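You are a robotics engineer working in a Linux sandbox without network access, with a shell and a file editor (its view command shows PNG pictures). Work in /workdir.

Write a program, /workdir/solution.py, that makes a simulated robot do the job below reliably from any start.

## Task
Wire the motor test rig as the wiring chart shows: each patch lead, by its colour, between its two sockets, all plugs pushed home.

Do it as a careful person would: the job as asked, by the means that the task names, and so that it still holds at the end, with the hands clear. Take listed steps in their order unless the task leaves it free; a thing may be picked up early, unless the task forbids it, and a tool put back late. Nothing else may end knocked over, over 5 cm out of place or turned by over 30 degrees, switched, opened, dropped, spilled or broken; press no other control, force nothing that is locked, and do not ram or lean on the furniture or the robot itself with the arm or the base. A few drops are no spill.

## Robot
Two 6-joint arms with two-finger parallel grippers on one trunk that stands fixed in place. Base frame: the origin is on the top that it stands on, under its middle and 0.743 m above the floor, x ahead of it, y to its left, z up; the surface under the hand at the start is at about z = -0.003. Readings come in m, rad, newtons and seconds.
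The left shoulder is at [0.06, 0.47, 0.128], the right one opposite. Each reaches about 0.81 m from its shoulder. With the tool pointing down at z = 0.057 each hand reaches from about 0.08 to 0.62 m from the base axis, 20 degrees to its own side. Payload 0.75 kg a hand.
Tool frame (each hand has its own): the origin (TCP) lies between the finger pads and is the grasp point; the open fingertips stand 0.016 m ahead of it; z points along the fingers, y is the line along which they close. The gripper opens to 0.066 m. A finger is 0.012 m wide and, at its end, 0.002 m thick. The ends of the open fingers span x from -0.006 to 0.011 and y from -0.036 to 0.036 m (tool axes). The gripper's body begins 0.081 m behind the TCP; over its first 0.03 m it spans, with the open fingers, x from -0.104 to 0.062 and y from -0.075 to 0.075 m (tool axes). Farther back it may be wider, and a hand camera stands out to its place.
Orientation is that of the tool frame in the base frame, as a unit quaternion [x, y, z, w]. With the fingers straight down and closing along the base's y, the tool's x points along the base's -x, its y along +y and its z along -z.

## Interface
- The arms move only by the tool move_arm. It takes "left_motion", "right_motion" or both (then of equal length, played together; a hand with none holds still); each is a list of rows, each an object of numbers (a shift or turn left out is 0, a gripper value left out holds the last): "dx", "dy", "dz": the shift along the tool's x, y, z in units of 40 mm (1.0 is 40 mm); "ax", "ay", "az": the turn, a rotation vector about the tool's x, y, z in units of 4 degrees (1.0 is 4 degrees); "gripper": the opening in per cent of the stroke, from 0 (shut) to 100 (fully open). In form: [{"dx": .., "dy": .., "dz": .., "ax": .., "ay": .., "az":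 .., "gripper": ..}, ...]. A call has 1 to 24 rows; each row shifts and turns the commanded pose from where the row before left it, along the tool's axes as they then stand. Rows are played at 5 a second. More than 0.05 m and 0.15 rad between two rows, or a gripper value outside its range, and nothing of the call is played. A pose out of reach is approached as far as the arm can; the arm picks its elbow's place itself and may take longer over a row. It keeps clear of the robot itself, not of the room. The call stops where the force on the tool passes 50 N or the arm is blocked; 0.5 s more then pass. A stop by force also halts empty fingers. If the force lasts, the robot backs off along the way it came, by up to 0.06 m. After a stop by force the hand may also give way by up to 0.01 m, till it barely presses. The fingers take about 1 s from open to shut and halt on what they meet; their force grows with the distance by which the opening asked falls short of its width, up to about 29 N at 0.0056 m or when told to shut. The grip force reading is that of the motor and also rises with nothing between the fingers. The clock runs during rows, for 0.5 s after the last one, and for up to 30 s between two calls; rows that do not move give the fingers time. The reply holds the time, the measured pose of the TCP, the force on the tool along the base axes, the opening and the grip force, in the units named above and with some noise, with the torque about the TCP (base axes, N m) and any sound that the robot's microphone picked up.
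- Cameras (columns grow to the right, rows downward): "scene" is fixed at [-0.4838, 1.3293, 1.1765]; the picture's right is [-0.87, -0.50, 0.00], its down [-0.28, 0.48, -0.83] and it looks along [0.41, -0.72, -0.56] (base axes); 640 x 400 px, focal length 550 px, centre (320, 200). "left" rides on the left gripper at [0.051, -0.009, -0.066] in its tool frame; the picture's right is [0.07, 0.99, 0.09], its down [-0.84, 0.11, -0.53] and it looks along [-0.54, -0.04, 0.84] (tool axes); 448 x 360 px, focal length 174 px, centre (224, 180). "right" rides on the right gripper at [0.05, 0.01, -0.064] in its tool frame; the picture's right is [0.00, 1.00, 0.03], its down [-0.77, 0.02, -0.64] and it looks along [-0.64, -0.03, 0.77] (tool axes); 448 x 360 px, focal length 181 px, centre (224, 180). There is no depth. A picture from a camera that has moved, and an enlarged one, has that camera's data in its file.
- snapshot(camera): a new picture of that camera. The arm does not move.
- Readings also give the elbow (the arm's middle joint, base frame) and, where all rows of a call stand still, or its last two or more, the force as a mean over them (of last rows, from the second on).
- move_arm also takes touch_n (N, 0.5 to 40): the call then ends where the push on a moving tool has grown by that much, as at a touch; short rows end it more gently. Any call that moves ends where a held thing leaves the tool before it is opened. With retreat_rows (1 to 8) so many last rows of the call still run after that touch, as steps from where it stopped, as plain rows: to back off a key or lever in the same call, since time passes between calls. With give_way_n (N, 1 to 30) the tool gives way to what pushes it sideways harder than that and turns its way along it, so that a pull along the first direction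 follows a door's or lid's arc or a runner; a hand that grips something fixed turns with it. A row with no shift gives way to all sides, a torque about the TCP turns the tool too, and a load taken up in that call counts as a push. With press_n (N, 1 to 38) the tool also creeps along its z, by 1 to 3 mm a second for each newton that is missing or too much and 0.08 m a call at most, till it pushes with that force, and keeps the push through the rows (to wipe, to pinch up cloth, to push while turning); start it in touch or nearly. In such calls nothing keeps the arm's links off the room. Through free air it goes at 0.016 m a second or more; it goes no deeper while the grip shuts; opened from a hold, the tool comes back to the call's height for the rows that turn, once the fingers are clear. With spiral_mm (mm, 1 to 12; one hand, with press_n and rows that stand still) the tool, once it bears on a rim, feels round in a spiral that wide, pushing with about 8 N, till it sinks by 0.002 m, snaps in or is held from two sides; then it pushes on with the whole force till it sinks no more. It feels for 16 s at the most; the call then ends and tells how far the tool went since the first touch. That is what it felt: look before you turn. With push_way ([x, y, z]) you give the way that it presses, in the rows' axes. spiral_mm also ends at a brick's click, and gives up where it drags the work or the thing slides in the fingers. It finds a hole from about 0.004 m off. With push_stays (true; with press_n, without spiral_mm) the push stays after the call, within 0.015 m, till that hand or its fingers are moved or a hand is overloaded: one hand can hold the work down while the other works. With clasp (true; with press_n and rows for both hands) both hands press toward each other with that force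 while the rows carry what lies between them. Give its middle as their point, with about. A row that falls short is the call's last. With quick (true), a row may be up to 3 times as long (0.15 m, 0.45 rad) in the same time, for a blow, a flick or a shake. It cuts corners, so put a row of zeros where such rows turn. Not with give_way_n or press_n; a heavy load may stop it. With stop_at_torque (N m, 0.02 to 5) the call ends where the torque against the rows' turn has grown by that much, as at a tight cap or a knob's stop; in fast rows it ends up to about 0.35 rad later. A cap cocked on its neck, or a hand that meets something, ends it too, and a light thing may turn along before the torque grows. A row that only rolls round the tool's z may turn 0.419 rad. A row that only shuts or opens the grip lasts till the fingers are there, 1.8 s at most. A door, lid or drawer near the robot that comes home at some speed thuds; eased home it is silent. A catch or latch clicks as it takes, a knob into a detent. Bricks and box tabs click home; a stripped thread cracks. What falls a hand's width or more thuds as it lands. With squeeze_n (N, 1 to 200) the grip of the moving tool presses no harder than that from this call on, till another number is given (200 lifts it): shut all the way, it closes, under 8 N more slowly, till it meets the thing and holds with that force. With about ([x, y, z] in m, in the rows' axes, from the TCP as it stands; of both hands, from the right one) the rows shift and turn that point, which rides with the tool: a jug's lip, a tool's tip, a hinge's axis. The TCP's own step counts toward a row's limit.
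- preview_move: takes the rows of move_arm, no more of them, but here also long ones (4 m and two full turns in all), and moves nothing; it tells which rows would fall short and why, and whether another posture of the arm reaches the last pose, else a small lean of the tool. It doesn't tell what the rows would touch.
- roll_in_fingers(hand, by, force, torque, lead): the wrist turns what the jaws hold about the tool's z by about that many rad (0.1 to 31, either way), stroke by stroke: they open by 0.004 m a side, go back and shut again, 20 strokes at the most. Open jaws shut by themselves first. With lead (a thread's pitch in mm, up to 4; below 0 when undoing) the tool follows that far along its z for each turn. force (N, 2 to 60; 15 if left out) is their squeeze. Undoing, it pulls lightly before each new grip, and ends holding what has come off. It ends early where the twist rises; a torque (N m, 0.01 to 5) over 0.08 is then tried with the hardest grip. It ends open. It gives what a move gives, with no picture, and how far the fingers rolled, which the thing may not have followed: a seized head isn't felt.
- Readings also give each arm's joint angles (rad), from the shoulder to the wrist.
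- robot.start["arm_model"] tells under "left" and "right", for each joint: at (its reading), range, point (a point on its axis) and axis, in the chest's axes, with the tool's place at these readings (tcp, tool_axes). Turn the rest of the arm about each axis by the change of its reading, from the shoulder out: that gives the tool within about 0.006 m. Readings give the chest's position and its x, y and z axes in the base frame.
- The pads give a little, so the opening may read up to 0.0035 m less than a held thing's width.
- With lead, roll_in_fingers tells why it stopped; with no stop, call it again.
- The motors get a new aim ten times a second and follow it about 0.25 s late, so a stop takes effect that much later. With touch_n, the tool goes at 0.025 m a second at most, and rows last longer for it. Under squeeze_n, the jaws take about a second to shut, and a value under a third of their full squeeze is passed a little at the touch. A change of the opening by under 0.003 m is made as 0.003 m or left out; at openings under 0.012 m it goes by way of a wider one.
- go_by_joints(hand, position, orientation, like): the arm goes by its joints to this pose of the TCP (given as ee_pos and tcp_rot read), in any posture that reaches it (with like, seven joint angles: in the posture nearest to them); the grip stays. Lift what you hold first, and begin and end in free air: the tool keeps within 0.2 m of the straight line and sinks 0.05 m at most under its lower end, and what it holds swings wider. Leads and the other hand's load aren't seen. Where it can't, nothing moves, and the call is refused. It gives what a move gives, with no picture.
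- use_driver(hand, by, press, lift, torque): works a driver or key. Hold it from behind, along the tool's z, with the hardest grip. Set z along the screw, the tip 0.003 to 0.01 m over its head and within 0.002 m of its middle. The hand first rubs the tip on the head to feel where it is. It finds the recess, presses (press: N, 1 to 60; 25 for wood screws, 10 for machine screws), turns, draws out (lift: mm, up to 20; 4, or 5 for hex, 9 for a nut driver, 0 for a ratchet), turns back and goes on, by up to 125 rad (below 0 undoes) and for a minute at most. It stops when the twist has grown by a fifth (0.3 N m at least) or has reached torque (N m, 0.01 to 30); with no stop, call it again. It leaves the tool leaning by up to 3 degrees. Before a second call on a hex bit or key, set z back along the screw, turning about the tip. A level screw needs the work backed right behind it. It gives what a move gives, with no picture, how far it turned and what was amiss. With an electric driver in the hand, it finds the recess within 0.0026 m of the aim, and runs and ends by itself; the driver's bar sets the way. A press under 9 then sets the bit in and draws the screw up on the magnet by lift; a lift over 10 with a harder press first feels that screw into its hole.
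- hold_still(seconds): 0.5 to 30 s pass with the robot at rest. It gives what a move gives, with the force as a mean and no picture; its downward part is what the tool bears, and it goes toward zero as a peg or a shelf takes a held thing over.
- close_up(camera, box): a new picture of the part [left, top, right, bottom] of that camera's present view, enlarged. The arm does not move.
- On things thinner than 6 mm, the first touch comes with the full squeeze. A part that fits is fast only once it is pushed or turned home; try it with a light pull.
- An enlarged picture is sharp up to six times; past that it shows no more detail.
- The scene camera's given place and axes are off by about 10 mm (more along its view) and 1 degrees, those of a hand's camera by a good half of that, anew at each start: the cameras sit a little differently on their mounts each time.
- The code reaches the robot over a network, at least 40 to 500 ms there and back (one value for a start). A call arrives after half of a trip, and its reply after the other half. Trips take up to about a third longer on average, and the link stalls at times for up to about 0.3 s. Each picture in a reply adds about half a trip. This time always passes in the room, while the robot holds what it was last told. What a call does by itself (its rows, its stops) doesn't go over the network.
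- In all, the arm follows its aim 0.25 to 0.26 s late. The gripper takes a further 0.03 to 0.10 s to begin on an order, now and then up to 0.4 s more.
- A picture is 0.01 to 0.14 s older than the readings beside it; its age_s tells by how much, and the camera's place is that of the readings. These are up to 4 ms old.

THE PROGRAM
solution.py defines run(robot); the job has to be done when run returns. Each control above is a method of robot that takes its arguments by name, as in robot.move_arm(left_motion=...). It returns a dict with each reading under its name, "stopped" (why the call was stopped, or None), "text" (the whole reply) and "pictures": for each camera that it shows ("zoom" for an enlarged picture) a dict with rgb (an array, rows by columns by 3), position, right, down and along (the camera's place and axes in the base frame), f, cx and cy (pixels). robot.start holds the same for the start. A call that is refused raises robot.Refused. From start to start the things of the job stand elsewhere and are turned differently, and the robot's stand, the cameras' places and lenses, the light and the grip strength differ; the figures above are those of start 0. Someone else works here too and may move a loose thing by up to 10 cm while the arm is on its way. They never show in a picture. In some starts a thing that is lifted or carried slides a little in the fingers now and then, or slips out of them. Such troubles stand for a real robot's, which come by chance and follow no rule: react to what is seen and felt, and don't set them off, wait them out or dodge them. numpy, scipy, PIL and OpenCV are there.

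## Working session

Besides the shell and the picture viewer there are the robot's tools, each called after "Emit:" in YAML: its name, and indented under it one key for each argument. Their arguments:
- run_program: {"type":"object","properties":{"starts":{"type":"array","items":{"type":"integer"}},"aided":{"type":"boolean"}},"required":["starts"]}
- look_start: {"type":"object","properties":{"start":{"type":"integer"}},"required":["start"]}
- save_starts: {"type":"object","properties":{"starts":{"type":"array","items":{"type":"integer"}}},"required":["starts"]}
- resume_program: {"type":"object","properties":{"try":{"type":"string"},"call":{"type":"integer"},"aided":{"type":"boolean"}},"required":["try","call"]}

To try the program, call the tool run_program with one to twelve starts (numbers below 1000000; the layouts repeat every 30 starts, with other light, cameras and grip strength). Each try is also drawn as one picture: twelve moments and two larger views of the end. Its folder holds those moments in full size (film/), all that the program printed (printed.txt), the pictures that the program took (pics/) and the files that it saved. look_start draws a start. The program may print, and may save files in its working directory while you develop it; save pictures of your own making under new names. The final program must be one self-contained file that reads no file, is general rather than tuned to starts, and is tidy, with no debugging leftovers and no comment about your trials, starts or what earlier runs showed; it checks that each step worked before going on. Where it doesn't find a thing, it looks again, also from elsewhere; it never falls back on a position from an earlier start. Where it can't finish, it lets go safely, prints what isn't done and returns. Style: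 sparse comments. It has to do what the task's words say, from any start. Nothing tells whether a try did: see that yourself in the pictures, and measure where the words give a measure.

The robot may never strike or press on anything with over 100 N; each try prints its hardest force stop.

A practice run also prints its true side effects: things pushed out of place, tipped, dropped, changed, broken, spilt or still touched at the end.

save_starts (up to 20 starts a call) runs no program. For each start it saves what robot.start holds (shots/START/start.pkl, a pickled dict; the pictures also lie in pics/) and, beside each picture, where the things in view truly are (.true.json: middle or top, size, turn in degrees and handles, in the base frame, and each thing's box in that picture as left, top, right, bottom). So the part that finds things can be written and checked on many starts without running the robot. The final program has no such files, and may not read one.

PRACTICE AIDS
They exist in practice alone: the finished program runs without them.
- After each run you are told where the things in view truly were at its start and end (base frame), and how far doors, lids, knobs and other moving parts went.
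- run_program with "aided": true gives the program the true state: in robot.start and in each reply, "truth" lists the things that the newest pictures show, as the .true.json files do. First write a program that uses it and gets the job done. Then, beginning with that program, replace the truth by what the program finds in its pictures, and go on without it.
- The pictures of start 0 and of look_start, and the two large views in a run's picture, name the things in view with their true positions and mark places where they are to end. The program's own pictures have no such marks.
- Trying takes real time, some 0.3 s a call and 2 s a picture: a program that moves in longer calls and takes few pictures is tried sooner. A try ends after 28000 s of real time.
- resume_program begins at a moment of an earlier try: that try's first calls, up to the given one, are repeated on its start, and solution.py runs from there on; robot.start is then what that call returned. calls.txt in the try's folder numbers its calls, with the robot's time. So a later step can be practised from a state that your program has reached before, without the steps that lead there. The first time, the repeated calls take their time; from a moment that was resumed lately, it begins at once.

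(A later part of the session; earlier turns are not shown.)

```bash
cd /workdir && cat src/c_arm.py
```

```text
STROKE = 0.066
# The joints' springs (N m/rad), and how far they sag under the arm's weight and stick by friction (rad).
STIFFNESS = np.array([43, 240, 220, 78, 60, 10.4])
SAG = np.array([0, 24, 12, 10, 10, 0]) / 1000
STICK, LOADED_STICK = np.array([[3.5, 4, 6, 2, 1.5, 5], [0, 9, 0, 0, 0, 0]]) / 1000
# Spread of what is calibrated: joint zeros, sag, the camera's turn and place, the base's turn and place.
SPREAD = np.r_[[0.04] * 6, [0.008] * 4, [0.01] * 3, [0.006] * 3, [0.008] * 3, [0.002] * 3]


class Trouble(Exception):
    pass


class Arm:
    """One arm, with poses corrected by its calibration."""

    def __init__(self, robot, side):
        self.robot, self.side = robot, side
        model = robot.start["arm_model"][side]
        self.shoulder = np.array(model["point"][1]) + robot.start["chest position"]
        self.out = np.sign(self.shoulder[1])
        flip = np.sign(model["axis"][0][2])
        self.signs = np.array([flip, 1, 1, flip, 1, flip])
        self.errors = np.zeros(len(SPREAD))
        self.lens = View(robot.start["pictures"][side])
        axes = np.array(model["tool_axes"])
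        self.mount = axes @ (self.lens.p - robot.start[side + "_ee_pos"]), axes @ self.lens.R
        self.pair, self.held, self.anchor = [self], None, None
        self.read(robot.start)
        self.aim, self.drag = self.raw, np.zeros(6)

    def read(self, reply):
        self.reply = reply
        self.q = np.delete(reply[self.side + "_joint angles"], 2) * self.signs
        self.raw = np.array(reply[self.side + "_ee_pos"]), forward(self.shoulder, self.q)[1]
        self.width = reply[self.side + "_width"]
        self.squeeze = reply[self.side + "_grip_force"]
        self.force = np.array(reply[self.side + "_contact_force"])
        self.p, self.R = self.true(*self.raw, self.q)

    @property
    def plug(self):
        return self.held.moved(self.p, self.R)

    def load(self, q):
        """The weight's torque on each joint, as a share of the most that it gets."""
        _, fore, R = links(self.shoulder, q)
        twist = np.cross(UP, R[..., 2])
        elbow = dot(4 * fore[..., 2] + 0.7 * R[..., 2], level(q[..., 0]))
        return np.stack([0 * elbow, (elbow + 7 * np.sin(q[..., 1] + KINK)) / 10, elbow / 5,
                         dot(twist, fore[..., 2]), dot(twist, fore[..., 1]), 0 * elbow], -1)

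    def correction(self, q, errors=None):
        e = self.errors if errors is None else errors
        p, R = forward(self.shoulder, q)
        p1, R1 = forward(self.shoulder, q + e[:6] + np.r_[0, e[6:10], 0] * self.load(q))
        base = rot(e[16:19])
        turn = base @ R1 @ back(R)
        return turn, self.shoulder + apply(base, p1 - self.shoulder) + e[19:22] - apply(turn, p)

    def true(self, p, R, q):
        turn, shift = self.correction(q)
        return apply(turn, p) + shift, turn @ R

    def pose(self, q):
        return self.true(*forward(self.shoulder, q), q)

    def joints(self, p, R):
        """Joint readings at which the tool truly has this pose."""
        q = inverse(self.shoulder, p, R)
        for _ in range(3):
            turn, shift = self.correction(q)
            q = inverse(self.shoulder, apply(back(turn), p - shift), back(turn) @ R)
        return q

    def leeway(self, q):
        """How far a posture is from the limits, one of which keeps the upper arm over the table."""
        overhang = self.out * np.sin(q[..., 0]) * np.sin(q[..., 1])
        return np.minimum(np.minimum(q - Q_LOW, Q_HIGH - q).min(-1), 0.2 - overhang)

    def camera(self, q, p, R, errors=None):
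        e = self.errors if errors is None else errors
        turn, shift = self.correction(q, e)
        return turn @ (p + R @ e[13:16]) + shift, turn @ R @ rot(e[10:13])

    def look(self, points=None):
        """A picture from the hand's camera, enlarged to just hold `points`."""
        if points is None:
            view = View(self.robot.snapshot(camera=self.side)["pictures"][self.side])
        else:
            self.lens.p, self.lens.R = self.camera(self.q, self.raw[0] + self.raw[1] @ self.mount[0], self.raw[1] @ self.mount[1])
            size = self.lens.size
            px = np.clip(self.lens.project(points), 0, size)
            half = size * np.clip((np.ptp(px, axis=0) / size).max(), 1 / 6, 0.99) / 2
            mid = np.clip((px.min(0) + px.max(0)) / 2, half, size - half)
            box = [int(round(k)) for k in np.r_[mid - half, mid + half]]
            view = View(self.robot.close_up(camera=self.side, box=box)["pictures"]["zoom"])
        view.arm, view.raw = self, (self.q, view.p, view.R)
        view.hands = [(arm.p, arm.R, arm.width) for arm in self.pair]
        view.p, view.R = self.camera(*view.raw)
        return view

    def call(self, control, **arguments):
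        try:
            reply = getattr(self.robot, control)(**arguments)
        except self.robot.Refused as refusal:
            raise Trouble(f"a move was refused: {refusal}")
        for arm in self.pair:
            arm.read(reply)
        return reply["stopped"]

    def renew_aim(self):
        """Rows are relative, so the aim that they count from is set anew from time to time."""
        p, R = forward(self.shoulder, self.q - SAG * self.load(self.q))
        self.call("go_by_joints", hand=self.side, position=p.tolist(), orientation=Rotation.from_matrix(R).as_quat().tolist(),
                  like=np.insert(self.q * self.signs, 2, 0).tolist())
        self.aim = p, R

    def play(self, aims, opening=None, **options):
        """Gives the joints these aims, one a row, and a moment to come to rest."""
        poses = [self.aim]
        for q in aims:
            (p0, R0), (p, R) = poses[-1], forward(self.shoulder, q)
            turn = rotvec(R0.T @ R)
            n = int(max(norm(p - p0) / 0.048, norm(turn) / 0.145)) + 1
            poses += [(p0 + (p - p0) * k / n, R0 @ rot(turn * k / n)) for k in range(1, n + 1)]
        poses.append(poses[-1])
        for first in range(1, len(poses), 24):
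            rows, part = [], poses[first:first + 24]
            for (p0, R0), (p, R) in zip(poses[first - 1:], part):
                step = np.r_[R0.T @ (p - p0) / 0.04, np.degrees(rotvec(R0.T @ R)) / 4]
                rows.append(dict(zip(("dx", "dy", "dz", "ax", "ay", "az"), np.round(step, 5).tolist())))
                if opening is not None:
                    rows[-1]["gripper"] = float(np.clip(100 * opening / STROKE, 0, 100))
            if self.call("move_arm", **{self.side + "_motion": rows}, **options):
                why, self.aim = self.reply["stopped"], self.raw
                raise Trouble(f"the {self.side} arm was stopped: {why}")
            self.aim = part[-1]

    def ahead(self, q, drag):
        """The aims that bring the joints to q; drag is 1 for a joint on its way up, -1 on its way down."""
        load = self.load(q)
        return q - SAG * load + drag * (STICK + LOADED_STICK * np.abs(load))

    def follow(self, path, **options):
        aims = []
        for last, q in zip([self.q, *path], path):
            self.drag = np.clip(self.drag + (q - last) / 0.003, -1, 1)
            aims.append(self.ahead(q, self.drag))
        self.play(aims, **options)

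    def straight(self, q0, q1, step=0.03):
        """Joint path on which the tool moves in a line while the wrist turns the way that it can."""
        p0, p1 = self.pose(np.array([q0, q1]))[0]
        n = int(max(norm(p1 - p0) / step, norm(q1 - q0) / 0.16)) + 1
        for _ in range(4):
            t = np.linspace(0, 1, n + 1)
            R = self.pose(q0 + times(t, q1 - q0))[1]
            most = norm(rotvec(back(R[:-1]) @ R[1:])).max()
            if most < 0.115:
                break
            n = int(n * most / 0.11) + 1
        return self.joints(p0 + times(t, p1 - p0), R)[1:]

    def line(self, p, R=None, step=0.03, **options):
        goal = self.joints(p, self.R if R is None else R)
        if self.leeway(goal) < -0.15:
            raise Trouble(f"the {self.side} arm doesn't reach there")
        self.follow(self.straight(self.q, goal, step), **options)

    def withdraw(self, shift):
        """Shifts the tool by that much, or by as much of it as is in reach."""
        for share in (1, 0.75, 0.5, 0.25):
            if self.leeway(self.joints(self.p + share * shift, self.R)) > -0.15:
                return self.line(self.p + share * shift, step=0.01)

    def levers(self, point):
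        """How `point` of the tool moves with each joint."""
        p, R = self.pose(self.q + np.eye(7, 6) * 1e-5)
        X = p + R @ point
        return (X[:6] - X[6]).T / 1e-5

    def settle(self, p, R, point=(0, 0, 0.012), within=0.001, height=None, tries=14):
        """Brings `point` of the tool to where the pose puts it; the wrist, which sticks least, does the last of it."""
        goal, extra = self.joints(p, R), np.zeros(6)
        height = height or within
        for attempt in range(tries + 1):
            miss = p + R @ point - self.p - self.R @ point
            if norm(flat(miss)) < within and abs(miss[2]) < height and norm(rotvec(R.T @ self.R)) < 0.035:
                return True
            if attempt == tries:
                return False
            now, levers = inverse(self.shoulder, *self.raw), self.levers(point)
            need = goal - now
            moving = np.abs(need) > (0.006, 0.012, 0.018, 0, 0, 0)
            moving[1] |= abs(miss[2]) > 0.8 * height
            step = need * moving
            free = moving * np.array([1, 1, 1, 1, 1, 0])
            rows = slice(3 if moving[1] else 2)
            lever = levers[rows] * free
            step += lever.T @ np.linalg.solve(lever @ lever.T + 1e-3 * np.eye(len(lever)), (miss - levers @ step)[rows])
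            self.drag = np.clip(step / 0.002, -1, 1)
            self.play([self.ahead(now + step, 0.8 * self.drag) + extra * moving])
            short = now + step - inverse(self.shoulder, *self.raw)
            extra = np.clip(extra + moving * short * (0.4, 0.8, 0.4, 0.25, 0.25, 0.25), -0.02, 0.02)

    def grip(self, opening, **options):
        self.play([], opening=opening, **options)

    def facing(self, eye, target, roll=0.0, off=rad(14)):
        """Tool pose with the camera at `eye` and `target` just clear of the fingertips in its picture."""
        R = swing(-UP, unit(target - eye)) @ tool_axes(heading(eye - self.shoulder) + roll) @ rot_y(off)
        return eye - apply(R, self.mount[0]), R


def calibrate(arms, sightings, rig):
    """Fits both arms' errors and the rig's place, turn and size to sightings of the panel."""
    n = len(SPREAD)

    def miss(x, sighting):
        view, mid, seen, axes, weight = sighting
        k = 5 + n * arms.index(view.arm)
        p, R = view.arm.camera(*view.raw, x[k:k + n] * SPREAD)
        turn = rot_z(x[3])
        return np.r_[(p + x[4] * (R @ seen - turn @ mid) - x[:3]) / 0.0003, rotvec(R @ axes @ turn.T) * weight]

    def all_misses(x):
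        return np.concatenate([miss(x, s) for s in sightings] + [x[5:], [(x[4] - 1) / 0.08]])

    x = np.r_[rig.p, rig.yaw, rig.scale, np.concatenate([arm.errors / SPREAD for arm in arms])]
    fit = least_squares(all_misses, x, x_scale="jac", max_nfev=6)
    fit = least_squares(all_misses, fit.x, x_scale="jac", loss="soft_l1", f_scale=2.0, max_nfev=4)
    rig.p, rig.yaw, rig.scale = fit.x[:3], fit.x[3], fit.x[4]
    for arm, errors in zip(arms, fit.x[5:].reshape(2, n)):
        arm.errors = errors * SPREAD
        arm.read(arm.reply)
    return 0.0003 * np.median(np.linalg.norm(fit.fun[:6 * len(sightings)].reshape(-1, 6)[:, :3], axis=1))


class Rig:
    def __init__(self):
        self.p, self.yaw, self.scale, self.panel = np.array([0.3, 0.0, 0.04]), 0.0, 1.0, None

    @property
    def R(self):
        return rot_z(self.yaw)

    @property
    def table(self):
        return self.p[2] - 0.045 * self.scale

    def world(self, X):
        return self.p + self.scale * np.asarray(X) @ self.R.T

    def local(self, X):
        return (np.asarray(X) - self.p) @ self.R / self.scale

    def sight(self, view, reach=0.02):
        """The panel in a picture: a point of it, and that point and the panel's axes in the camera's frame."""
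        found = self.panel.locate(view, self.R, view.p + (self.p - view.p) / self.scale, reach)
        if found is None:
            return None
        model, _, R, p = found
        mid = model.mean(0)
        extent = np.linalg.svd(model - mid)[1][1]
        return view, mid, view.R.T @ (p + R @ mid - view.p), view.R.T @ R, 1 / np.hypot(0.001, 0.0003 / (extent + 1e-6))
```

```bash
cd /workdir && cat src/d_plug.py src/e_room.py
```

```text
COLOURS = ("red", "yellow", "green", "white", "blue", "black")
# A plug at scale 1, measured along its axis from the barrel's face.
PIN, PIN_R, BARREL, BARREL_R, TAIL = 0.017, 0.002, 0.028, 0.0065, 0.040
MIDDLE = -0.015
# A lead's length between its plugs' tails, and how far apart these are taken.
LEAD, TETHER = 0.27, 0.21
# The score from which an outline counts as seen.
SEEN = 0.48


def ramp(x, low, high):
    return np.clip((x - low) / (high - low), 0, 1)


def likeness(rgb, colour):
    """How much each pixel looks like the plastic of that colour, 0 to 1."""
    r, g, b = np.moveaxis(rgb.astype(np.float32), -1, 0)
    top, low = np.maximum(np.maximum(r, g), b) + 8, np.minimum(np.minimum(r, g), b) + 8
    if colour == "red":
        return ramp((r - np.maximum(g, b)) / top, 0.33, 0.55)
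    if colour == "yellow":
        return ramp((r - b) / top, 0.5, 0.8) * ramp(g / top, 0.42, 0.55)
    if colour == "green":
        return ramp((g - r) / top, 0.15, 0.4) * ramp((g - b) / top, 0.03, 0.2)
    if colour == "blue":
        return ramp((b - np.maximum(r, g)) / top, 0.15, 0.33)
    if colour == "white":
        return ramp(low / top, 0.55, 0.9) * ramp(low, 60, 220)
    return ramp(top, 120, 55) * ramp((top - low) / (top + 10), 0.3, 0.14)


class Plug:
    def __init__(self, colour, face, way, scale, score=0.0):
        self.colour, self.face, self.way, self.scale, self.score = colour, np.asarray(face, float), unit(way), scale, score

    def at(self, t):
        return self.face + times(t * self.scale, self.way)

    def width(self, t):
        return 2 * self.scale * np.interp(t, (-TAIL, -0.0345, -BARREL, 0, 0.001), (0.0026, 0.0034, BARREL_R, BARREL_R, PIN_R))

    def moved(self, p, R):
        return Plug(self.colour, p + apply(R, self.face), apply(R, self.way), self.scale, self.score)

    def seen_from(self, p, R):
        return self.moved(-apply(back(R), p), back(R))

    def reversed(self):
        return Plug(self.colour, self.at(2 * MIDDLE), -self.way, self.scale)

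    def surroundings(self, margin=0.012):
        return np.vstack([patch(self.at(t), margin) for t in (PIN, -TAIL)])

    def grasp(self, across, angle, along, depth):
        """Tool pose that closes `across` the plug at `along`, the fingers at `angle` to its axis and `depth` past it."""
        R = frame(self.way, np.cross(across, self.way)) @ rot_y(-angle)
        return self.at(along) - R[..., 0] * 0.0035 - times(0.016 - depth, R[..., 2]), R


def plug_outline():
    """Points on a plug's outline and its direction there, each as along, sideways and round the rim."""
    half = [(-0.0385, 0.0027, 0, 1, 0.15, 0), (-0.036, 0.0031, 0, 1, 0.15, 0), (-0.0335, 0.0035, 0, 1, 0.15, 0)]
    half += [(-BARREL - t, BARREL_R - 0.55 * t, 0, 1, 0.55, 0) for t in (0.0032, 0.002, 0.0008)]
    half += [(t, BARREL_R, 0, 1, 0, 0) for t in np.linspace(-0.0265, -0.002, 11)]
    half += [(-0.0002, 0.006 * np.sin(a), 0.006 * np.cos(a), 0.1, -np.cos(a), np.sin(a)) for a in np.linspace(0.45, 1.1, 5)]
    half += [(t, PIN_R, 0, 1, 0, 0) for t in np.linspace(0.005, 0.0145, 7)]
    half += [(0.016, 0.0016, 0, 1, -0.6, 0), (PIN, 0.0004, 0.0008, 0.2, -1, 0)]
    return np.vstack([half, np.multiply(half, (1, -1, 1, -1, 1, -1))])


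OUTLINE = plug_outline()


def sample(image, px):
    flat = px.reshape(len(px), -1, 2).astype(np.float32)
    return cv2.remap(image, flat, None, cv2.INTER_LINEAR, borderMode=cv2.BORDER_REPLICATE).reshape(px.shape[:-1] + image.shape[2:])


def hidden(view, X):
    """Which points a finger of either hand hides from the camera."""
    along = X[:, None] + np.arange(0.001, 0.1, 0.002)[:, None] * unit(view.p - X)[:, None]
    covered = np.zeros(len(X), bool)
    for p, R, width in view.hands:
        x, y, z = np.moveaxis((along - p) @ R, -1, 0)
        depth, y = 0.0165 - z, np.abs(y) - width / 2
        covered |= ((depth > 0) & (y > -0.0003) & (y < 0.0035 + 0.33 * depth)
                    & (x > -0.002 - 0.36 * depth) & (x < 0.0085 + 0.21 * depth)).any(1)
    return covered


def contours(shade):
    """A picture's thin edges, each as the square of its normal in complex numbers."""
    dy, dx = np.gradient(cv2.GaussianBlur(shade, (0, 0), 0.9), axis=(0, 1))
    square = ((dx + 1j * dy) ** 2).sum(-1)
    slope = 1000 * np.sqrt(square)
    thin = cv2.Canny(np.int16(slope.real), np.int16(slope.imag), 80, 160, L2gradient=True) > 0
    return thin * square / (np.abs(square) + 0.09)


class Evidence:
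    """One picture, prepared for judging where a plug of one colour is."""

    def __init__(self, view, colour):
        shade = np.sqrt(view.rgb.astype(np.float32) + 6)
        edges = contours(shade)
        self.tints = np.dstack([shade, likeness(view.rgb, colour)]).astype(np.float32)
        self.edges = np.dstack([edges.real, edges.imag]).astype(np.float32)
        self.view, self.blurred = view, {}
        # White and black take on the hue of whatever lights them, so their colour counts for little.
        self.weight = 0.08 if colour in ("white", "black") else 0.2

    def marks(self, faces, ways, outline, gap):
        """For each pose, how well the picture bears out each point of the outline that is in sight."""
        view = self.view
        sight = unit(faces - view.p)
        side = unit(np.cross(ways, sight))
        axes = np.stack([ways, side, times(np.sign(dot(ways, sight)), np.cross(ways, side))], 1)
        points = faces[:, None] + outline[:, :3] @ axes
        px = view.project(points)
        normal = unit(view.project(points + 1e-4 * outline[:, 3:] @ axes) - px) @ [[0, -1], [1, 0]]
        zoom, metal = view.f / norm(faces[0] - view.p), outline[:, 0] > 0
        if gap not in self.blurred:
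            blur, spread = max(0.55 * gap * zoom, 0.5), max(0.8 * gap * zoom, 0.9)
            self.blurred[gap] = cv2.GaussianBlur(self.tints, (0, 0), blur), 2.5 * spread * cv2.GaussianBlur(self.edges, (0, 0), spread)
        tints, edges = self.blurred[gap]
        step = times(zoom * np.where(metal, min(gap, 0.0012), gap), normal)
        jump = sample(tints, px - step) - sample(tints, px + step)
        contour = np.clip((sample(edges, px) @ (1, -1j) * (normal @ (1, 1j)) ** 2).real, 0, 1)
        marks = 0.65 * contour + 0.35 - 0.7 / (norm(jump[..., :3]) + 2) + self.weight * ~metal * jump[..., 3]
        inside = ((px > 0) & (px < view.size - 1)).all(-1)
        return (marks * inside)[:, inside[0] & ~hidden(view, points[0] + step[0] / zoom @ view.R[:, :2].T)]


def search_plug(evidence, guess, shifts, turns, outline=OUTLINE, herd=210):
    """Searches the plug's pose round a guess; `shifts` and `turns` are the vectors by which it may be off."""
    # Two cameras never quite agree; the second one gives way.
    discord = 0.0008 * unit(np.cross(guess.face - evidence[0].view.p, guess.face - evidence[-1].view.p))
    swings, rng = np.cross(turns, guess.way), np.random.default_rng(0)

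    def judge(x, gap):
        ways = unit(guess.way + x[:, 3:5] @ swings)
        faces = guess.at(-0.008) + x[:, :3] @ shifts + 0.008 * guess.scale * ways
        marks = np.hstack([e.marks(faces + j * x[:, 5:] * discord, ways, guess.scale * outline, gap) for j, e in enumerate(evidence)])
        return marks.sum(1) / max(marks.shape[1], 0.5 * len(outline) * len(evidence)) - 0.002 * dot(x, x), faces, ways

    # Differential evolution, from coarse to fine; the herd is thinned at each stage.
    x = times(np.linspace(0, 1.5, 20 * herd) ** 0.5, rng.normal(size=(20 * herd, 6)))
    for gap, keep, rounds in ((0.0018, herd, 4), (0.001, herd * 2 // 3, 10), (0.0005, herd // 3, 16)):
        merit = judge(x, gap)[0]
        for _ in range(rounds):
            x = x[np.argsort(-merit)[:keep]]
            lead, a, b = x[rng.integers([[keep // 6], [keep], [keep]], size=(3, keep))]
            trial = x + rng.uniform(0.3, 0.9, (keep, 1)) * (lead - x + a - b)
            merit, new = np.split(judge(np.vstack([x, trial]), gap)[0], 2)
            x[new > merit], merit = trial[new > merit], np.maximum(merit, new)
    merit, faces, ways = judge(x[[merit.argmax()]], gap)
    return Plug(guess.colour, faces[0], ways[0], guess.scale, merit[0])


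def fit_plug(views, guess, *ranges, outline=OUTLINE):
    """The best pose within the first range of shifts and turns, unless a later one holds a clearly better pose."""
    evidence = [Evidence(view, guess.colour) for view in views]
    fits = [search_plug(evidence, guess, shifts, turns, outline) for shifts, turns in ranges]
    return max(fits, key=lambda plug: plug.score - 0.025 * fits.index(plug))


def coloured(view, plug):
    """The share of the barrel that shows the plug's colour."""
    side = unit(np.cross(plug.way, plug.face - view.p))
    body = plug.at(np.linspace(-0.028, -0.003, 10))[:, None] + times(np.linspace(-0.004, 0.004, 5), side)
    return np.mean(likeness(sample(view.rgb, view.project(body)), plug.colour) > 0.2)


def barrels(view, colour, centre, scale):
    """Plugs that the picture might show on the level of `centre`; they may point either way."""
    sheet = Sheet(centre, np.eye(3) * scale, (0.16, 0.16), 0.001)
    rgb, inside = sheet.image(view)
    like = likeness(rgb, colour)
    ways, cells, scores = level(np.arange(18) * np.pi / 18), np.moveaxis(np.mgrid[-17:18, -17:18], 0, -1), []
    for x, y, _ in ways:
        along, across = cells @ (x, y), cells @ (-y, x)
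        strips = [ramp(np.abs(along), 13, 12) * ramp(np.abs(across - k), 2.3, 1.3) for k in (-9.5, -3.5, 3.5, 9.5)]
        left, a, b, right = [cv2.filter2D(like, -1, strip / strip.sum()) for strip in strips]
        scores.append(np.minimum(a, b) - (left + right) / 2)
    score, turn = np.max(scores, 0) * ndimage.binary_erosion(inside, iterations=8), np.argmax(scores, 0)
    found = sorted(map(tuple, np.round(peaks(score, 0.15, 15)).astype(int)), key=lambda cell: -score[cell])
    return [Plug(colour, sheet.world(cell) - MIDDLE * scale * ways[turn[cell]], ways[turn[cell]], scale) for cell in found]


def fit_lying(view, guess):
    """The plug that lies where the guess does, pointing either way, if the picture shows all of it; else None."""
    evidence, side = [Evidence(view, guess.colour)], np.cross(UP, guess.way)
    shifts, turns = np.array([0.003 * guess.way, 0.0012 * side, 0.0005 * unit(view.p - guess.face)]), [0.1 * UP, 0.04 * side]
    plug = max((search_plug(evidence, either, shifts, turns, herd=54) for either in (guess, guess.reversed())), key=lambda fit: fit.score)
    plug.view, ends = view, view.project(plug.at(np.array([PIN, -TAIL])))
    return plug if plug.score > SEEN and coloured(view, plug) > 0.7 and ((ends > 0) & (ends < view.size)).all() else None


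# Balls (x, y, z, radius) that fill the hand, in its tool frame; a finger's y counts from its pad.
FINGER = np.array([[0, 1, 14.5, 1.5], [6.5, 1, 14.5, 1.5], [-2, 2, 6, 3], [7, 2, 6, 3], [-4, 4, -5, 5], [7.5, 4, -5, 5],
                   [-7, 7, -20, 8], [8, 7, -20, 8], [-10, 11, -40, 12], [8, 11, -40, 12], [-2, 17, -65, 26]]) / 1000
BODY = np.array([[53, 0, -69, 22], [0, 50, -100, 31], [0, -50, -100, 31], [0, 0, -112, 40], [-80, 0, -113, 33],
                 [-45, 0, -125, 26], [40, 0, -105, 24], [0, 0, -155, 38], [0, 0, -200, 42]]) / 1000
CHART_LEAN = rot_y(rad(-60))
KNOBS = np.array([[x + 0.007, y, 0.0] for x in (0.0475, -0.0475) for y in (0.09, 0.0, -0.09)])


def barred(spare):
    return np.where(spare < 0, np.inf, 0.0)


def box_distance(X, half):
    over = np.abs(X) - half
    return norm(np.maximum(over, 0)) + np.minimum(over.max(-1), 0)


def rod_distance(X, a, b):
    a, b = np.asarray(a), np.asarray(b)
    return norm(X - a - times(np.clip(dot(X - a, b - a) / dot(b - a, b - a), 0, 1), b - a))


def arm_balls(arm, q, opening):
    """Centres and radii of the balls that fill the fingers, the hand and the forearm."""
    p, R = arm.pose(q)
    finger = FINGER + [0, opening / 2, 0, 0]
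    hand = np.vstack([finger, finger * [1, -1, 1, 1], BODY])
    elbow, fore, _ = links(arm.shoulder, q)
    forearm = elbow[..., None, :] + np.linspace(0, 0.25, 6)[:, None] * fore[..., None, :, 2]
    return np.concatenate([p[..., None, :] + hand[:, :3] @ back(R), forearm], -2), np.r_[hand[:, 3], [0.045] * 6]


def arm_gap(one, other):
    """Room to spare between two sets of balls; the bulkier they are, the more they need."""
    (a, ra), (b, rb) = one, other
    ra, rb = ra + np.minimum(0.45 * ra, 0.013), rb + np.minimum(0.45 * rb, 0.013)
    return (norm(a[..., :, None, :] - b[..., None, :, :]) - ra[:, None] - rb).min((-1, -2))


class Room:
    """What the arms have to keep clear of."""

    def __init__(self, arms, rig):
        self.arms, self.rig = arms, rig
        self.filled, self.chart = set(), None
        self.rng = np.random.default_rng(0)

    def other(self, arm):
        return self.arms[1 - self.arms.index(arm)]

    def distance(self, X):
        rig = self.rig
        L = rig.local(X)
        p, R, size = self.chart or (rig.world((0.19, 0.065, 0.07)), rig.R @ CHART_LEAN, 1.05)
        parts = [box_distance(L + 0.05 * UP, (0.1, 0.14, 0.05)), box_distance(L[..., None, :] - KNOBS, (0.016, 0.02, 0.014)).min(-1)]
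        parts += [rod_distance(L, SOCKETS[k], SOCKETS[k] + UP * TAIL) - BARREL_R for k in self.filled]
        return np.min([np.min(parts, 0) * rig.scale, X[..., 2] - rig.table,
                       box_distance((X - p) @ R / size - (0.02, -0.065, -0.07), (0.155, 0.21, 0.07)),
                       rod_distance(X, (0, 0, 0), (0, 0, 0.05)) - 0.05, rod_distance(X, (0, 0, 0.05), (-0.15, 0, 0.7)) - 0.03,
                       box_distance(X - (0.4, 0.7, 0), (0.3, 0.39, 0.08)), box_distance(X - (0.72, 0.7, 0), (0.3, 0.3, 0.25))]
                      + [box_distance(X - arm.shoulder, (0.07, 0.07, 0.13)) for arm in self.arms], 0)

    def clearance(self, arm, q, opening, alone=False):
        """Room to spare round an arm in these postures; below zero it is too tight."""
        balls = centres, radii = arm_balls(arm, q, opening)
        spare = (self.distance(centres) - radii - np.clip(0.4 * (radii - 0.003), 0, 0.012)).min(-1)
        if alone:
            return spare
        other = self.other(arm)
        return np.minimum(spare, arm_gap(balls, arm_balls(other, other.q, other.width)))

    def freedom(self, arm, q, opening):
        """Clearance that also minds the joints' limits, the plug in the hand and its lead."""
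        parts = [self.clearance(arm, q, opening), 0.2 * arm.leeway(q) + 0.02]
        if arm.held:
            plug = arm.held.moved(*arm.pose(q))
            parts += [self.distance(plug.at(t)) - r for t, r in ((PIN, PIN_R), (0, BARREL_R), (-TAIL, BARREL_R))]
            if arm.anchor is not None:
                parts.append(TETHER * self.rig.scale + 0.02 - norm(plug.at(-TAIL) - arm.anchor))
        return np.array(parts)

    def route(self, arm, goal, opening):
        """A free joint path to `goal`, straight if it can be, else by way of two other poses; or None."""
        ends = np.array([arm.q, goal])
        need = np.minimum(self.freedom(arm, ends, opening).min(1) - 0.004, 0.012)
        (p0, p1), (R0, R1) = arm.pose(ends)
        for attempt in range(120):
            wide = min(attempt / 40, 1)
            stops = [arm.q, goal]
            if attempt:
                shift = self.rng.normal(0, 0.05 * wide, 3) + UP * (0.03 + 0.1 * wide) + (0, 0.04 * wide * arm.out, 0)
                shares = np.array([[0], [1]]) + [[1], [-1]] * self.rng.uniform(0, 0.5, (2, 1)) ** 2 * 2
                turned = arm.pose(arm.q + shares * (goal - arm.q))[1]
                stops[1:1] = arm.joints(p0 + shares * (p1 - p0) + shift - self.rng.uniform(0, 0.05) * turned[..., 2], turned)
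                if (self.freedom(arm, np.array(stops), opening).min(1) < need).any():
                    continue
            path = np.vstack([arm.straight(a, b) for a, b in zip(stops, stops[1:])])
            if (self.freedom(arm, path, opening).min(1) >= need).all() and np.abs(np.diff(path, axis=0)).max(initial=0) < 0.5:
                return path
        return None

    def travel(self, arm, goals, cost=0.0, opening=None):
        """Takes the arm to the cheapest of these postures to which there is a way, and tells which."""
        goals = np.atleast_2d(goals)
        cost = cost + np.zeros(len(goals))
        for k in np.argsort(cost)[:8]:
            path = self.route(arm, goals[k], max(arm.width, opening or 0)) if np.isfinite(cost[k]) else None
            if path is not None:
                arm.follow(path, opening=opening)
                return k
        raise Trouble(f"no free way for the {arm.side} arm")

    def park(self, arm):
        spots = np.array([[x, y * arm.out, z] for z in (0.24, 0.3) for y in (0.26, 0.32) for x in (0.29, 0.33)])
        if norm(arm.p - spots[0]) > 0.02:
            self.travel(arm, arm.joints(spots, tool_axes(heading(spots - arm.shoulder))), np.arange(len(spots)), STROKE)
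            arm.renew_aim()

    def carry(self, arm, tail):
        """Takes the tail of the held plug to a place, in whatever attitude comes easiest."""
        n = 3000
        turn, lean, roll = self.rng.uniform((-0.6, 0, -np.pi), (0.6, 1.6, np.pi), (n, 3)).T
        R = tool_axes(heading(tail - arm.shoulder) + turn, lean) @ rot_z(roll)
        q = arm.joints(tail - apply(R, arm.held.at(-TAIL)), R)
        cost = norm(q - arm.q) + barred(arm.leeway(q) - 0.08)
        best = np.argsort(cost)[:200]
        self.travel(arm, q[best], cost[best] + barred(self.freedom(arm, q[best], arm.width).min(0)))

    def face(self, arm, points, way, near):
        """Takes the camera to where it sees all of `points`, best from the direction `way`."""
        n, mid = 3000, points.mean(0)
        ways, far = unit(unit(way) + self.rng.normal(0, 0.3, (n, 3))), self.rng.uniform(near, 0.42, n)
        eyes = mid + times(far, ways)
        p, R = arm.facing(eyes, mid, self.rng.uniform(-1.8, 1.8, n), rad(self.rng.uniform(7, 17, n)))
        q = arm.joints(p, R)
        rays = (points - eyes[:, None]) @ R
        seen = rays @ arm.mount[1]
        outside = (np.abs(seen[..., :2] / seen[..., 2:]) - arm.lens.size / 2 / arm.lens.f).max((1, 2))
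        behind_fingers = (-0.48 - rays[..., 0] / rays[..., 2]).max(1)
        cost = (8 * np.maximum(outside, 0) + 8 * np.maximum(behind_fingers, 0) + norm(ways - unit(way))
                + 3 * far + 0.08 * norm(q - arm.q) + barred(arm.leeway(q) - 0.05))
        best = np.argsort(cost)[:300]
        other = self.other(arm)
        sight, (centres, radii) = mid + times(np.arange(0.03, near, 0.012), ways[best, None]), arm_balls(other, other.q, other.width)
        blocked = np.minimum(self.distance(sight), (norm(sight[..., None, :] - centres) - radii).min(-1)).min(1) < 0.008
        self.travel(arm, q[best], cost[best] + 2 * blocked + barred(self.clearance(arm, q[best], STROKE) - 0.012), STROKE)

    def view(self, arm, points, way=UP):
        self.face(arm, points, way, 0.2)
        return arm.look(points)
```

```bash
cd /workdir && cat exp/common.py exp/hooks.py exp/f2.py build.sh sum.sh log.sh pics.sh ed.py dev.py t3.py; ls runs | tail -15; ls runs/032_start0 | head -50
```

```text
import pickle, time, traceback, functools
np.set_printoptions(precision=3, suppress=True, linewidth=200)
class Spy:
    def __init__(self, robot): self.r = robot; self.start = robot.start; self.Refused = robot.Refused; self.n = 0; self.last = robot.start
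    def __getattr__(self, name):
        def f(**kw):
            self.n += 1; self.last = r = getattr(self.r, name)(**kw)
            extra = [l for l in r['text'].split('\n') if l and not l.startswith(('left', 'right', 'chest', 'time'))]
            if name in ('move_arm', 'go_by_joints') and (r['stopped'] or any('heard' in l for l in extra)): log('   !', r['stopped'], [l for l in extra if 'heard' in l])
            if 'time_s' in r: self.t = r['time_s']
            return r
        return f
SPY = [None]
def log(*a): print('[%d %.0fs]' % (SPY[0].n, SPY[0].__dict__.get('t', 0)), *a)
def run(robot):
    SPY[0] = Spy(robot)
    try: main(SPY[0])
    except Exception: log(traceback.format_exc())
    finally: print('\n' * 2500)
NPIC = [0]
def draw(view, plugs, name=None):
    im = view.rgb[..., ::-1].copy()
    for plug in plugs:
        sight = unit(plug.face - view.p); side = unit(np.cross(plug.way, sight)); rim = np.cross(plug.way, side); rim *= np.sign(rim @ np.cross(sight, side))
        X = plug.face + plug.scale * OUTLINE[:, :3] @ np.stack([plug.way, side, rim])
        for x, h in zip(view.project(X), hidden(view, X + 0.0005 * np.sign(OUTLINE[:, 1:2]) * side)):
            if np.abs(x).max() < 5000: cv2.circle(im, tuple(int(k) for k in np.round(x * 4)), 4, (255, 255, 0) if h else (255, 0, 255), -1, shift=2)
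    if name: NPIC[0] += 1; cv2.imwrite('d%04d_%d_%s.jpg' % (SPY[0].n, NPIC[0] % 10, name), im, [1, 88])
    return im
def D(p): return {k: v for k, v in p.__dict__.items() if k != 'view'}
def show(h): return 'face %s beta %.1f wy %.3f score %.2f' % ((h.face * 1000).round(1), np.degrees(np.arctan2(h.way[0], h.way[2])), h.way[1], h.score)
def world(p): return '%s %s %s %.2f' % (p.colour, p.at(-.0115), p.way.round(2), p.score)
def after(owner, name, hook):
    f = getattr(owner, name) if owner else globals()[name]
    def g(*a, **kw):
        r = f(*a, **kw); hook(r, *a, **kw); return r
    setattr(owner, name, g) if owner else globals().__setitem__(name, g)
def before(owner, name, hook):
    f = getattr(owner, name)
    def g(*a, **kw):
        hook(*a, **kw); return f(*a, **kw)
    setattr(owner, name, g)
def scene(tag):
    r = SPY[0].close_up(camera='scene', box=[170, 90, 450, 265])['pictures']['zoom']; cv2.imwrite('d%04d_%s.jpg' % (SPY[0].n, tag), np.asarray(r['rgb'], np.uint8)[..., ::-1])
def dump(views, tag, **more):
    pickle.dump(dict(views=[{k: getattr(v, k) for k in ('R', 'p', 'f', 'c', 'size', 'hands')} | dict(jpg=cv2.imencode('.jpg', v.rgb, [1, 96])[1]) for v in views], **more), open('v%04d_%s.pkl' % (SPY[0].n, tag), 'wb'))
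def save_state(job):
    rig = job.rig
    st = dict(e=[a.errors for a in job.arms], rig=(rig.p, rig.yaw, rig.scale), panel=cv2.imencode('.jpg', rig.panel.rgb, [1, 85])[1], room=dict(filled=job.room.filled, chart=job.room.chart),
              job={k: v for k, v in job.__dict__.items() if k in ('wiring', 'home')}, loose=[D(p) for p in job.loose], n=SPY[0].n)
    pickle.dump(st, open('state%04d.pkl' % SPY[0].n, 'wb'))
def restore(robot):
    robot.start = START; robot.n = STATE['n']; job = Job(robot); r = robot.hold_still(seconds=0.5); rig = job.rig
    for a, e in zip(job.arms, STATE['e']): a.errors = e; a.read(r); a.renew_aim()
    rig.p, rig.yaw, rig.scale = STATE['rig']; job.room.__dict__.update(STATE['room']); job.__dict__.update(STATE['job']); job.loose = [Plug(*[d[k] for k in ('colour', 'face', 'way', 'scale', 'score')]) for d in STATE['loose']]
    rig.panel = Panel.__new__(Panel); rig.panel.sheet = Sheet(np.zeros(3), np.eye(3), (0.115, 0.155), 0.0005); rig.panel.rgb = cv2.imdecode(STATE['panel'], 1); rig.panel.spots = print_spots()
    return job
def begin(robot):
    if 'STATE' in globals(): return restore(robot)
    job = Job(robot); job.prepare(); log('prepared', job.rig.p, job.rig.yaw, job.rig.scale); return job
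import sys
def _fit(r, views, guess, *a, **kw):
    who = sys._getframe(2).f_code.co_name
    if who == 'measure': arm = sys._getframe(2).f_locals['arm']; who = sys._getframe(3).f_code.co_name; log('  held', who, arm.side, show(r.seen_from(arm.p, arm.R)))
    elif who == 'pick': log('  fit', who, world(r), 'moved', (1000 * (r.face - guess.face)).round(1))
    dump(views, who, guess=D(guess), fit=D(r), ranges=a, kw=kw)
after(None, 'fit_plug', _fit)
def _reg(f):
    def g(self, view, k):
        p = view.p; r = f(self, view, k); (view.p is p or norm(view.p - p) > 0.001) and log('  reg', view.arm.side, 'FAIL' if view.p is p else (1000 * (view.p - p)).round(1)); return r
    return g
Bench.register = _reg(Bench.register)
LAST = [None]
after(Arm, 'look', lambda r, *a: LAST.__setitem__(0, r))
after(Bench, 'survey', lambda r, self, spot, colours: (log(' survey', spot, [world(p) for p in r]), draw(LAST[0], r, 'survey'), dump([LAST[0]], 'survey', spot=spot)))
before(Job, 'plug_in', lambda self, k, mate: (log('PLUG_IN', k, self.wiring[k]), save_state(self)))
before(Job, 'pick', lambda self, arm, plug, g: log(' pick', arm.side, world(plug), 'tilt %.0f beta %.0f along %.4f' % (np.degrees(np.arcsin(g[0][2])), np.degrees(g[1]), g[2])))
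after(Arm, 'grip', lambda r, arm, opening, **kw: opening == 0 and log('  shut', arm.side, arm.width, arm.squeeze))
after(Job, 'trail', lambda r, self, arm, spot: log(' trailed', spot))
after(Job, 'lay_down', lambda r, self, arm, spot: log(' laid', spot))
after(Job, 'plan_pass', lambda r, self, A, *a: log(' pass options', np.isfinite(r[2]).sum(), 'cost %.2f' % r[2].min(initial=9), len(r[2]) and world(A.held.moved(*A.pose(r[0][r[2].argmin()])))))
after(Job, 'rock', lambda r, self, arm, R, k, forces: log(' pushed', r, (1000 * (arm.plug.face - self.socket(k))).round(1)))
after(Arm, 'settle', lambda r, arm, p, R, *a, **kw: r or log('  unsettled', (1000 * (arm.p - p)).round(1)))
def _dip(f):
    def g(self, arm, X):
        A = rot_z(heading(X - arm.shoulder)); a = 1000 * (arm.plug.at(PIN) - X) @ A; r = f(self, arm, X); log('  dip', a.round(1), (1000 * (arm.plug.at(PIN) - X) @ A).round(1), r); return r
    return g
Job.dip = _dip(Job.dip)
before(Job, 'reseat', lambda self, k, h: (log('RESEAT', k), save_state(self)))
before(Job, 'replug', lambda self, k, m, h: (log('REPLUG', k), save_state(self)))
before(Job, 'sweep', lambda self, arm, p, R, way: log(' SWEEP', way))
after(Bench, 'strays', lambda r, *a: len(r) > 8 and log('  strays', len(r), (norm(flat(r)) < 0.008).sum(), (1000 * r.mean(0)).round()))
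after(Bench, 'upright', lambda r, self, views, k: log('  upright', k, len(views), r and 'h %.1f' % (1000 * (r.face[2] - self.rig.p[2])), r and round(r.score, 2)))
NT = [0]
def _trouble(self, *a):
    NT[0] += 1; log('TROUBLE', str(a[0])[:130], [f.name for f in traceback.extract_stack()[:-1] if f.name != 'g'][-4:]); scene('trouble')
    if NT[0] > 14 or SPY[0].t > 3000: raise SystemError('too many troubles')
Trouble.__init__ = _trouble
def main(robot):
    job = begin(robot); log(job.order()); job.wire(); job.clear_hands(); log('HOME', len(job.home), job.home); save_state(job); scene('end')
    draw(job.room.view(job.right, patch(job.rig.p, (0.12, 0.17, 0))), [], 'final'); job.clear_hands()
# build.sh exp [run call]
cd /workdir; cat src/*.py exp/common.py exp/hooks.py exp/$1.py > solution.py; [ -n "$2" ] && python3 mkres.py runs/$2 $3 >> solution.py; python3 -c "exec(open('/workdir/solution.py').read())"
for d in /workdir/runs/$1*; do echo "== $d"; grep -E 'PLUG_IN|RESEAT|REPLUG|SWEEP|TROUBLE|HOME|Error|pushed False|prepared' $d/printed.txt | cut -c1-150 | awk '/PLUG_IN/{printf "%s:%s%s ", substr($1,2), $5, $4; next}{print}'; done
grep . /workdir/runs/$1/printed.txt | awk -v a=$2 -v b=$3 '/^\[/{n=substr($1,2)+0} n>=a&&n<=b' | tr -s ' ' | cut -c1-${W:-170}
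# pics.sh run from to cols[,h] [pattern]
python3 /workdir/mont.py $4 $(ls /workdir/runs/$1/d*.jpg | awk -F/d -v a=$2 -v b=$3 '{n=substr($NF,1,4)+0; if(n>=a&&n<=b)print}' | grep -E "${5:-.}")
def sub(f, *pairs):
    f = '/workdir/' + (f if '/' in f else 'src/' + f); s = open(f).read()
    for a, b in zip(pairs[::2], pairs[1::2]):
        assert s.count(a) == 1, (s.count(a), a)
        s = s.replace(a, b)
    open(f, 'w').write(s)
def between(f, a, b, new):
    f = '/workdir/' + (f if '/' in f else 'src/' + f); s = open(f).read(); assert s.count(a) == 1, a
    i = s.index(a); j = s.index(b, i + 1) if b else len(s)
    open(f, 'w').write(s[:i] + new + s[j:])
import json, glob, pickle, sys, os, time
for _f in sorted(glob.glob('/workdir/src/*.py')): exec(open(_f).read())
from mont import mont
np.set_printoptions(precision=4, suppress=True, linewidth=180)
def load(path):
    path = path.rsplit('.', 1)[0] if path.endswith(('.png', '.json')) else path
    d = json.load(open(path + '.json')); d['rgb'] = cv2.imread(path + '.png')[..., ::-1]
    return View(d)
class FakeRobot:
    Refused = RuntimeError
    def __init__(self, s): self.start = pickle.load(open(f'/workdir/shots/{s}/start.pkl', 'rb'))
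def cal_arms(run):
    import re
    rb = FakeRobot(int(re.search(r'start(\d+)', run).group(1))); arms = [Arm(rb, 'left'), Arm(rb, 'right')]
    C = eval([l for l in open(run + '/printed.txt') if l.startswith('CAL=')][0][4:])
    for a, e in zip(arms, C['e']): a.errors = np.array(e)
    rig = Rig(); rig.p = np.array(C['p']); rig.yaw = C['yaw']; rig.scale = C['s']
    return arms, rig
def cal_load(path, a):
    v = load(path); R = v.R @ a.mount[1].T; p = v.p - R @ a.mount[0]; q = inverse(a.shoulder, p, R)
    v.arm, v.raw = a, (q, v.p, v.R); v.hand = (*a.true(p, R, q), 0.012); v.p, v.R = a.camera(*v.raw)
    return v
def views(run, name='views.pkl'):
    out = []
    for d in pickle.load(open(run + '/' + name, 'rb')):
        v = View.__new__(View); v.__dict__.update(d); out.append(v)
    return out
RUNS=sorted(glob.glob('/workdir/runs/02[67]*'))
def rig_of(r):
    C = eval([l for l in open(r + '/printed.txt') if l.startswith('CAL=')][0][4:]); rig = Rig(); rig.p = np.array(C['p']); rig.yaw = C['yaw']; rig.scale = C['s']; return rig
def undump(f):
    d = pickle.load(open(f, 'rb')); V = []
    for e in d['views']:
        v = View.__new__(View); v.__dict__.update(e); v.rgb = cv2.imdecode(e['jpg'], 1); V.append(v)
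    for k in ('guess', 'fit'):
        if k in d: d[k] = Plug(**d[k])
    return V, d
exec(open('/workdir/exp/common.py').read())
import os; os.environ['OMP_NUM_THREADS']='1'
from dev import *
from multiprocessing import Pool
cv2.setNumThreads(1)
def bench(f):
    st=pickle.load(open(sorted(glob.glob(os.path.dirname(f)+'/state*'))[0],'rb')); b=Bench.__new__(Bench); rig=b.rig=Rig(); rig.p,rig.yaw,rig.scale=st['rig']; b.wiring=st['job']['wiring']
    rig.panel = Panel.__new__(Panel); rig.panel.sheet = Sheet(np.zeros(3), np.eye(3), (0.115, 0.155), 0.0005); rig.panel.rgb = cv2.imdecode(st['panel'], 1); rig.panel.spots = print_spots(); return b
def refit(f):
    V,d=undump(f); g=d['guess']; kind=f.rsplit('_',1)[1][:-4]
    if 'ranges' in d: return fit_plug(V,g,*d['ranges'],**d['kw'])
    if kind=='pick': return fit_plug(V,g,*[(np.diag([0.0015, 0.0015, z]), [0.04 * UP, t * np.cross(UP, g.way)]) for z,t in ((0.0007,0.02),(0.003,0.15))])
    if kind=='standing': return fit_plug(V,g,(np.diag([0.0002, 0.0002, 0.003]), np.eye(3)[:2] * 0.01), outline=OUTLINE[OUTLINE[:, 0] < 0])
    R,play=(min(V[0].hands,key=lambda h:h[2])[1],0.002) if kind=='over' else (d['R'],0.0007)
    pivots = np.array([R[:, 1], np.cross(R[:, 1], g.way)])
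    return fit_plug(V, g, *[(times((slide, play, slide), R.T), times((pivot, 0.025), pivots)) for slide, pivot in ((0.002, 0.1), (0.005, 0.35))])
def gap(a,b): return 1000*max(norm(a.at(t)-b.at(t)) for t in (PIN,-0.02))
def tile(v,plugs,label,S=300,dots=None):
    px=np.vstack([v.project(p.surroundings(0.007 if dots is None else 0.012)) for p in plugs]); c=(px.min(0)+px.max(0))/2; h=min(np.ptp(px,axis=0).max()/2,230); k=S/2/h
    im=cv2.warpAffine(v.rgb[...,::-1],np.array([[k,0,S/2-k*c[0]],[0,k,S/2-k*c[1]]]),(S,S),flags=cv2.INTER_CUBIC)
    def put(X,col,r=4):
        for x in v.project(X): cv2.circle(im,tuple(int(a) for a in np.clip(((x-c)*k+S/2)*4,-9999,9999)),r,col,-1,shift=2)
    for plug,col in zip(plugs,[(255,0,255),(255,255,0),(0,255,0)]):
        sight = unit(plug.face - v.p); side = unit(np.cross(plug.way, sight)); rim = np.cross(plug.way, side); rim *= np.sign(rim @ np.cross(sight, side))
        put(plug.face + plug.scale * OUTLINE[:, :3] @ np.stack([plug.way, side, rim]),col)
    if dots is not None and len(dots): put(dots[::5],(0,255,255),1)
    cv2.putText(im,label,(2,12),0,0.45,(0,255,255)); return im
def sheet(ims,n=6):
    while len(ims)%n: ims.append(ims[0]*0)
    cv2.imwrite('tmp/a.png',np.vstack([np.hstack(ims[i:i+n]) for i in range(0,len(ims),n)]))
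def name(f): return f.split('start')[1][:-4]
if __name__=='__main__':
    FILES=sorted(f for f in glob.glob('runs/%s*/v*.pkl'%sys.argv[1]) if 'survey' not in f)
    with Pool(2) as P: R=P.map(refit,FILES)
    pickle.dump({f:D(p) for f,p in zip(FILES,R)},open('tmp/R.pkl','wb'))
031_start17
031_start3
031_start8
032_start0
032_start1
032_start10
032_start11
032_start17
032_start2
032_start3
032_start4
032_start5
032_start6
032_start7
032_start9
calls.txt
d0056_1_survey.jpg
d0058_2_survey.jpg
d0060_3_survey.jpg
d0064_4_survey.jpg
d0066_5_survey.jpg
d0068_6_survey.jpg
d0070_7_survey.jpg
d0072_8_survey.jpg
d0076_9_survey.jpg
d0078_0_survey.jpg
d0080_1_survey.jpg
d0082_2_survey.jpg
d0084_3_survey.jpg
d0088_4_survey.jpg
d0090_5_survey.jpg
d0092_6_survey.jpg
d0094_7_survey.jpg
d0098_8_survey.jpg
d0100_9_survey.jpg
d0153_0_survey.jpg
d0277_1_survey.jpg
d0340_2_survey.jpg
d0346_trouble.jpg
d0354_3_survey.jpg
d0381_trouble.jpg
d0389_4_survey.jpg
d0391_5_survey.jpg
d0393_6_survey.jpg
d0397_7_survey.jpg
d0401_8_survey.jpg
d0403_9_survey.jpg
d0409_trouble.jpg
d0417_0_survey.jpg
d0423_trouble.jpg
d0431_1_survey.jpg
d0433_2_survey.jpg
d0435_3_survey.jpg
d0437_4_survey.jpg
d0439_5_survey.jpg
d0442_6_survey.jpg
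d0445_7_survey.jpg
d0449_8_survey.jpg
d0453_9_survey.jpg
d0455_0_survey.jpg
d0459_1_survey.jpg
d0463_2_survey.jpg
d0467_3_survey.jpg
d0469_4_survey.jpg
d0471_5_survey.jpg
```

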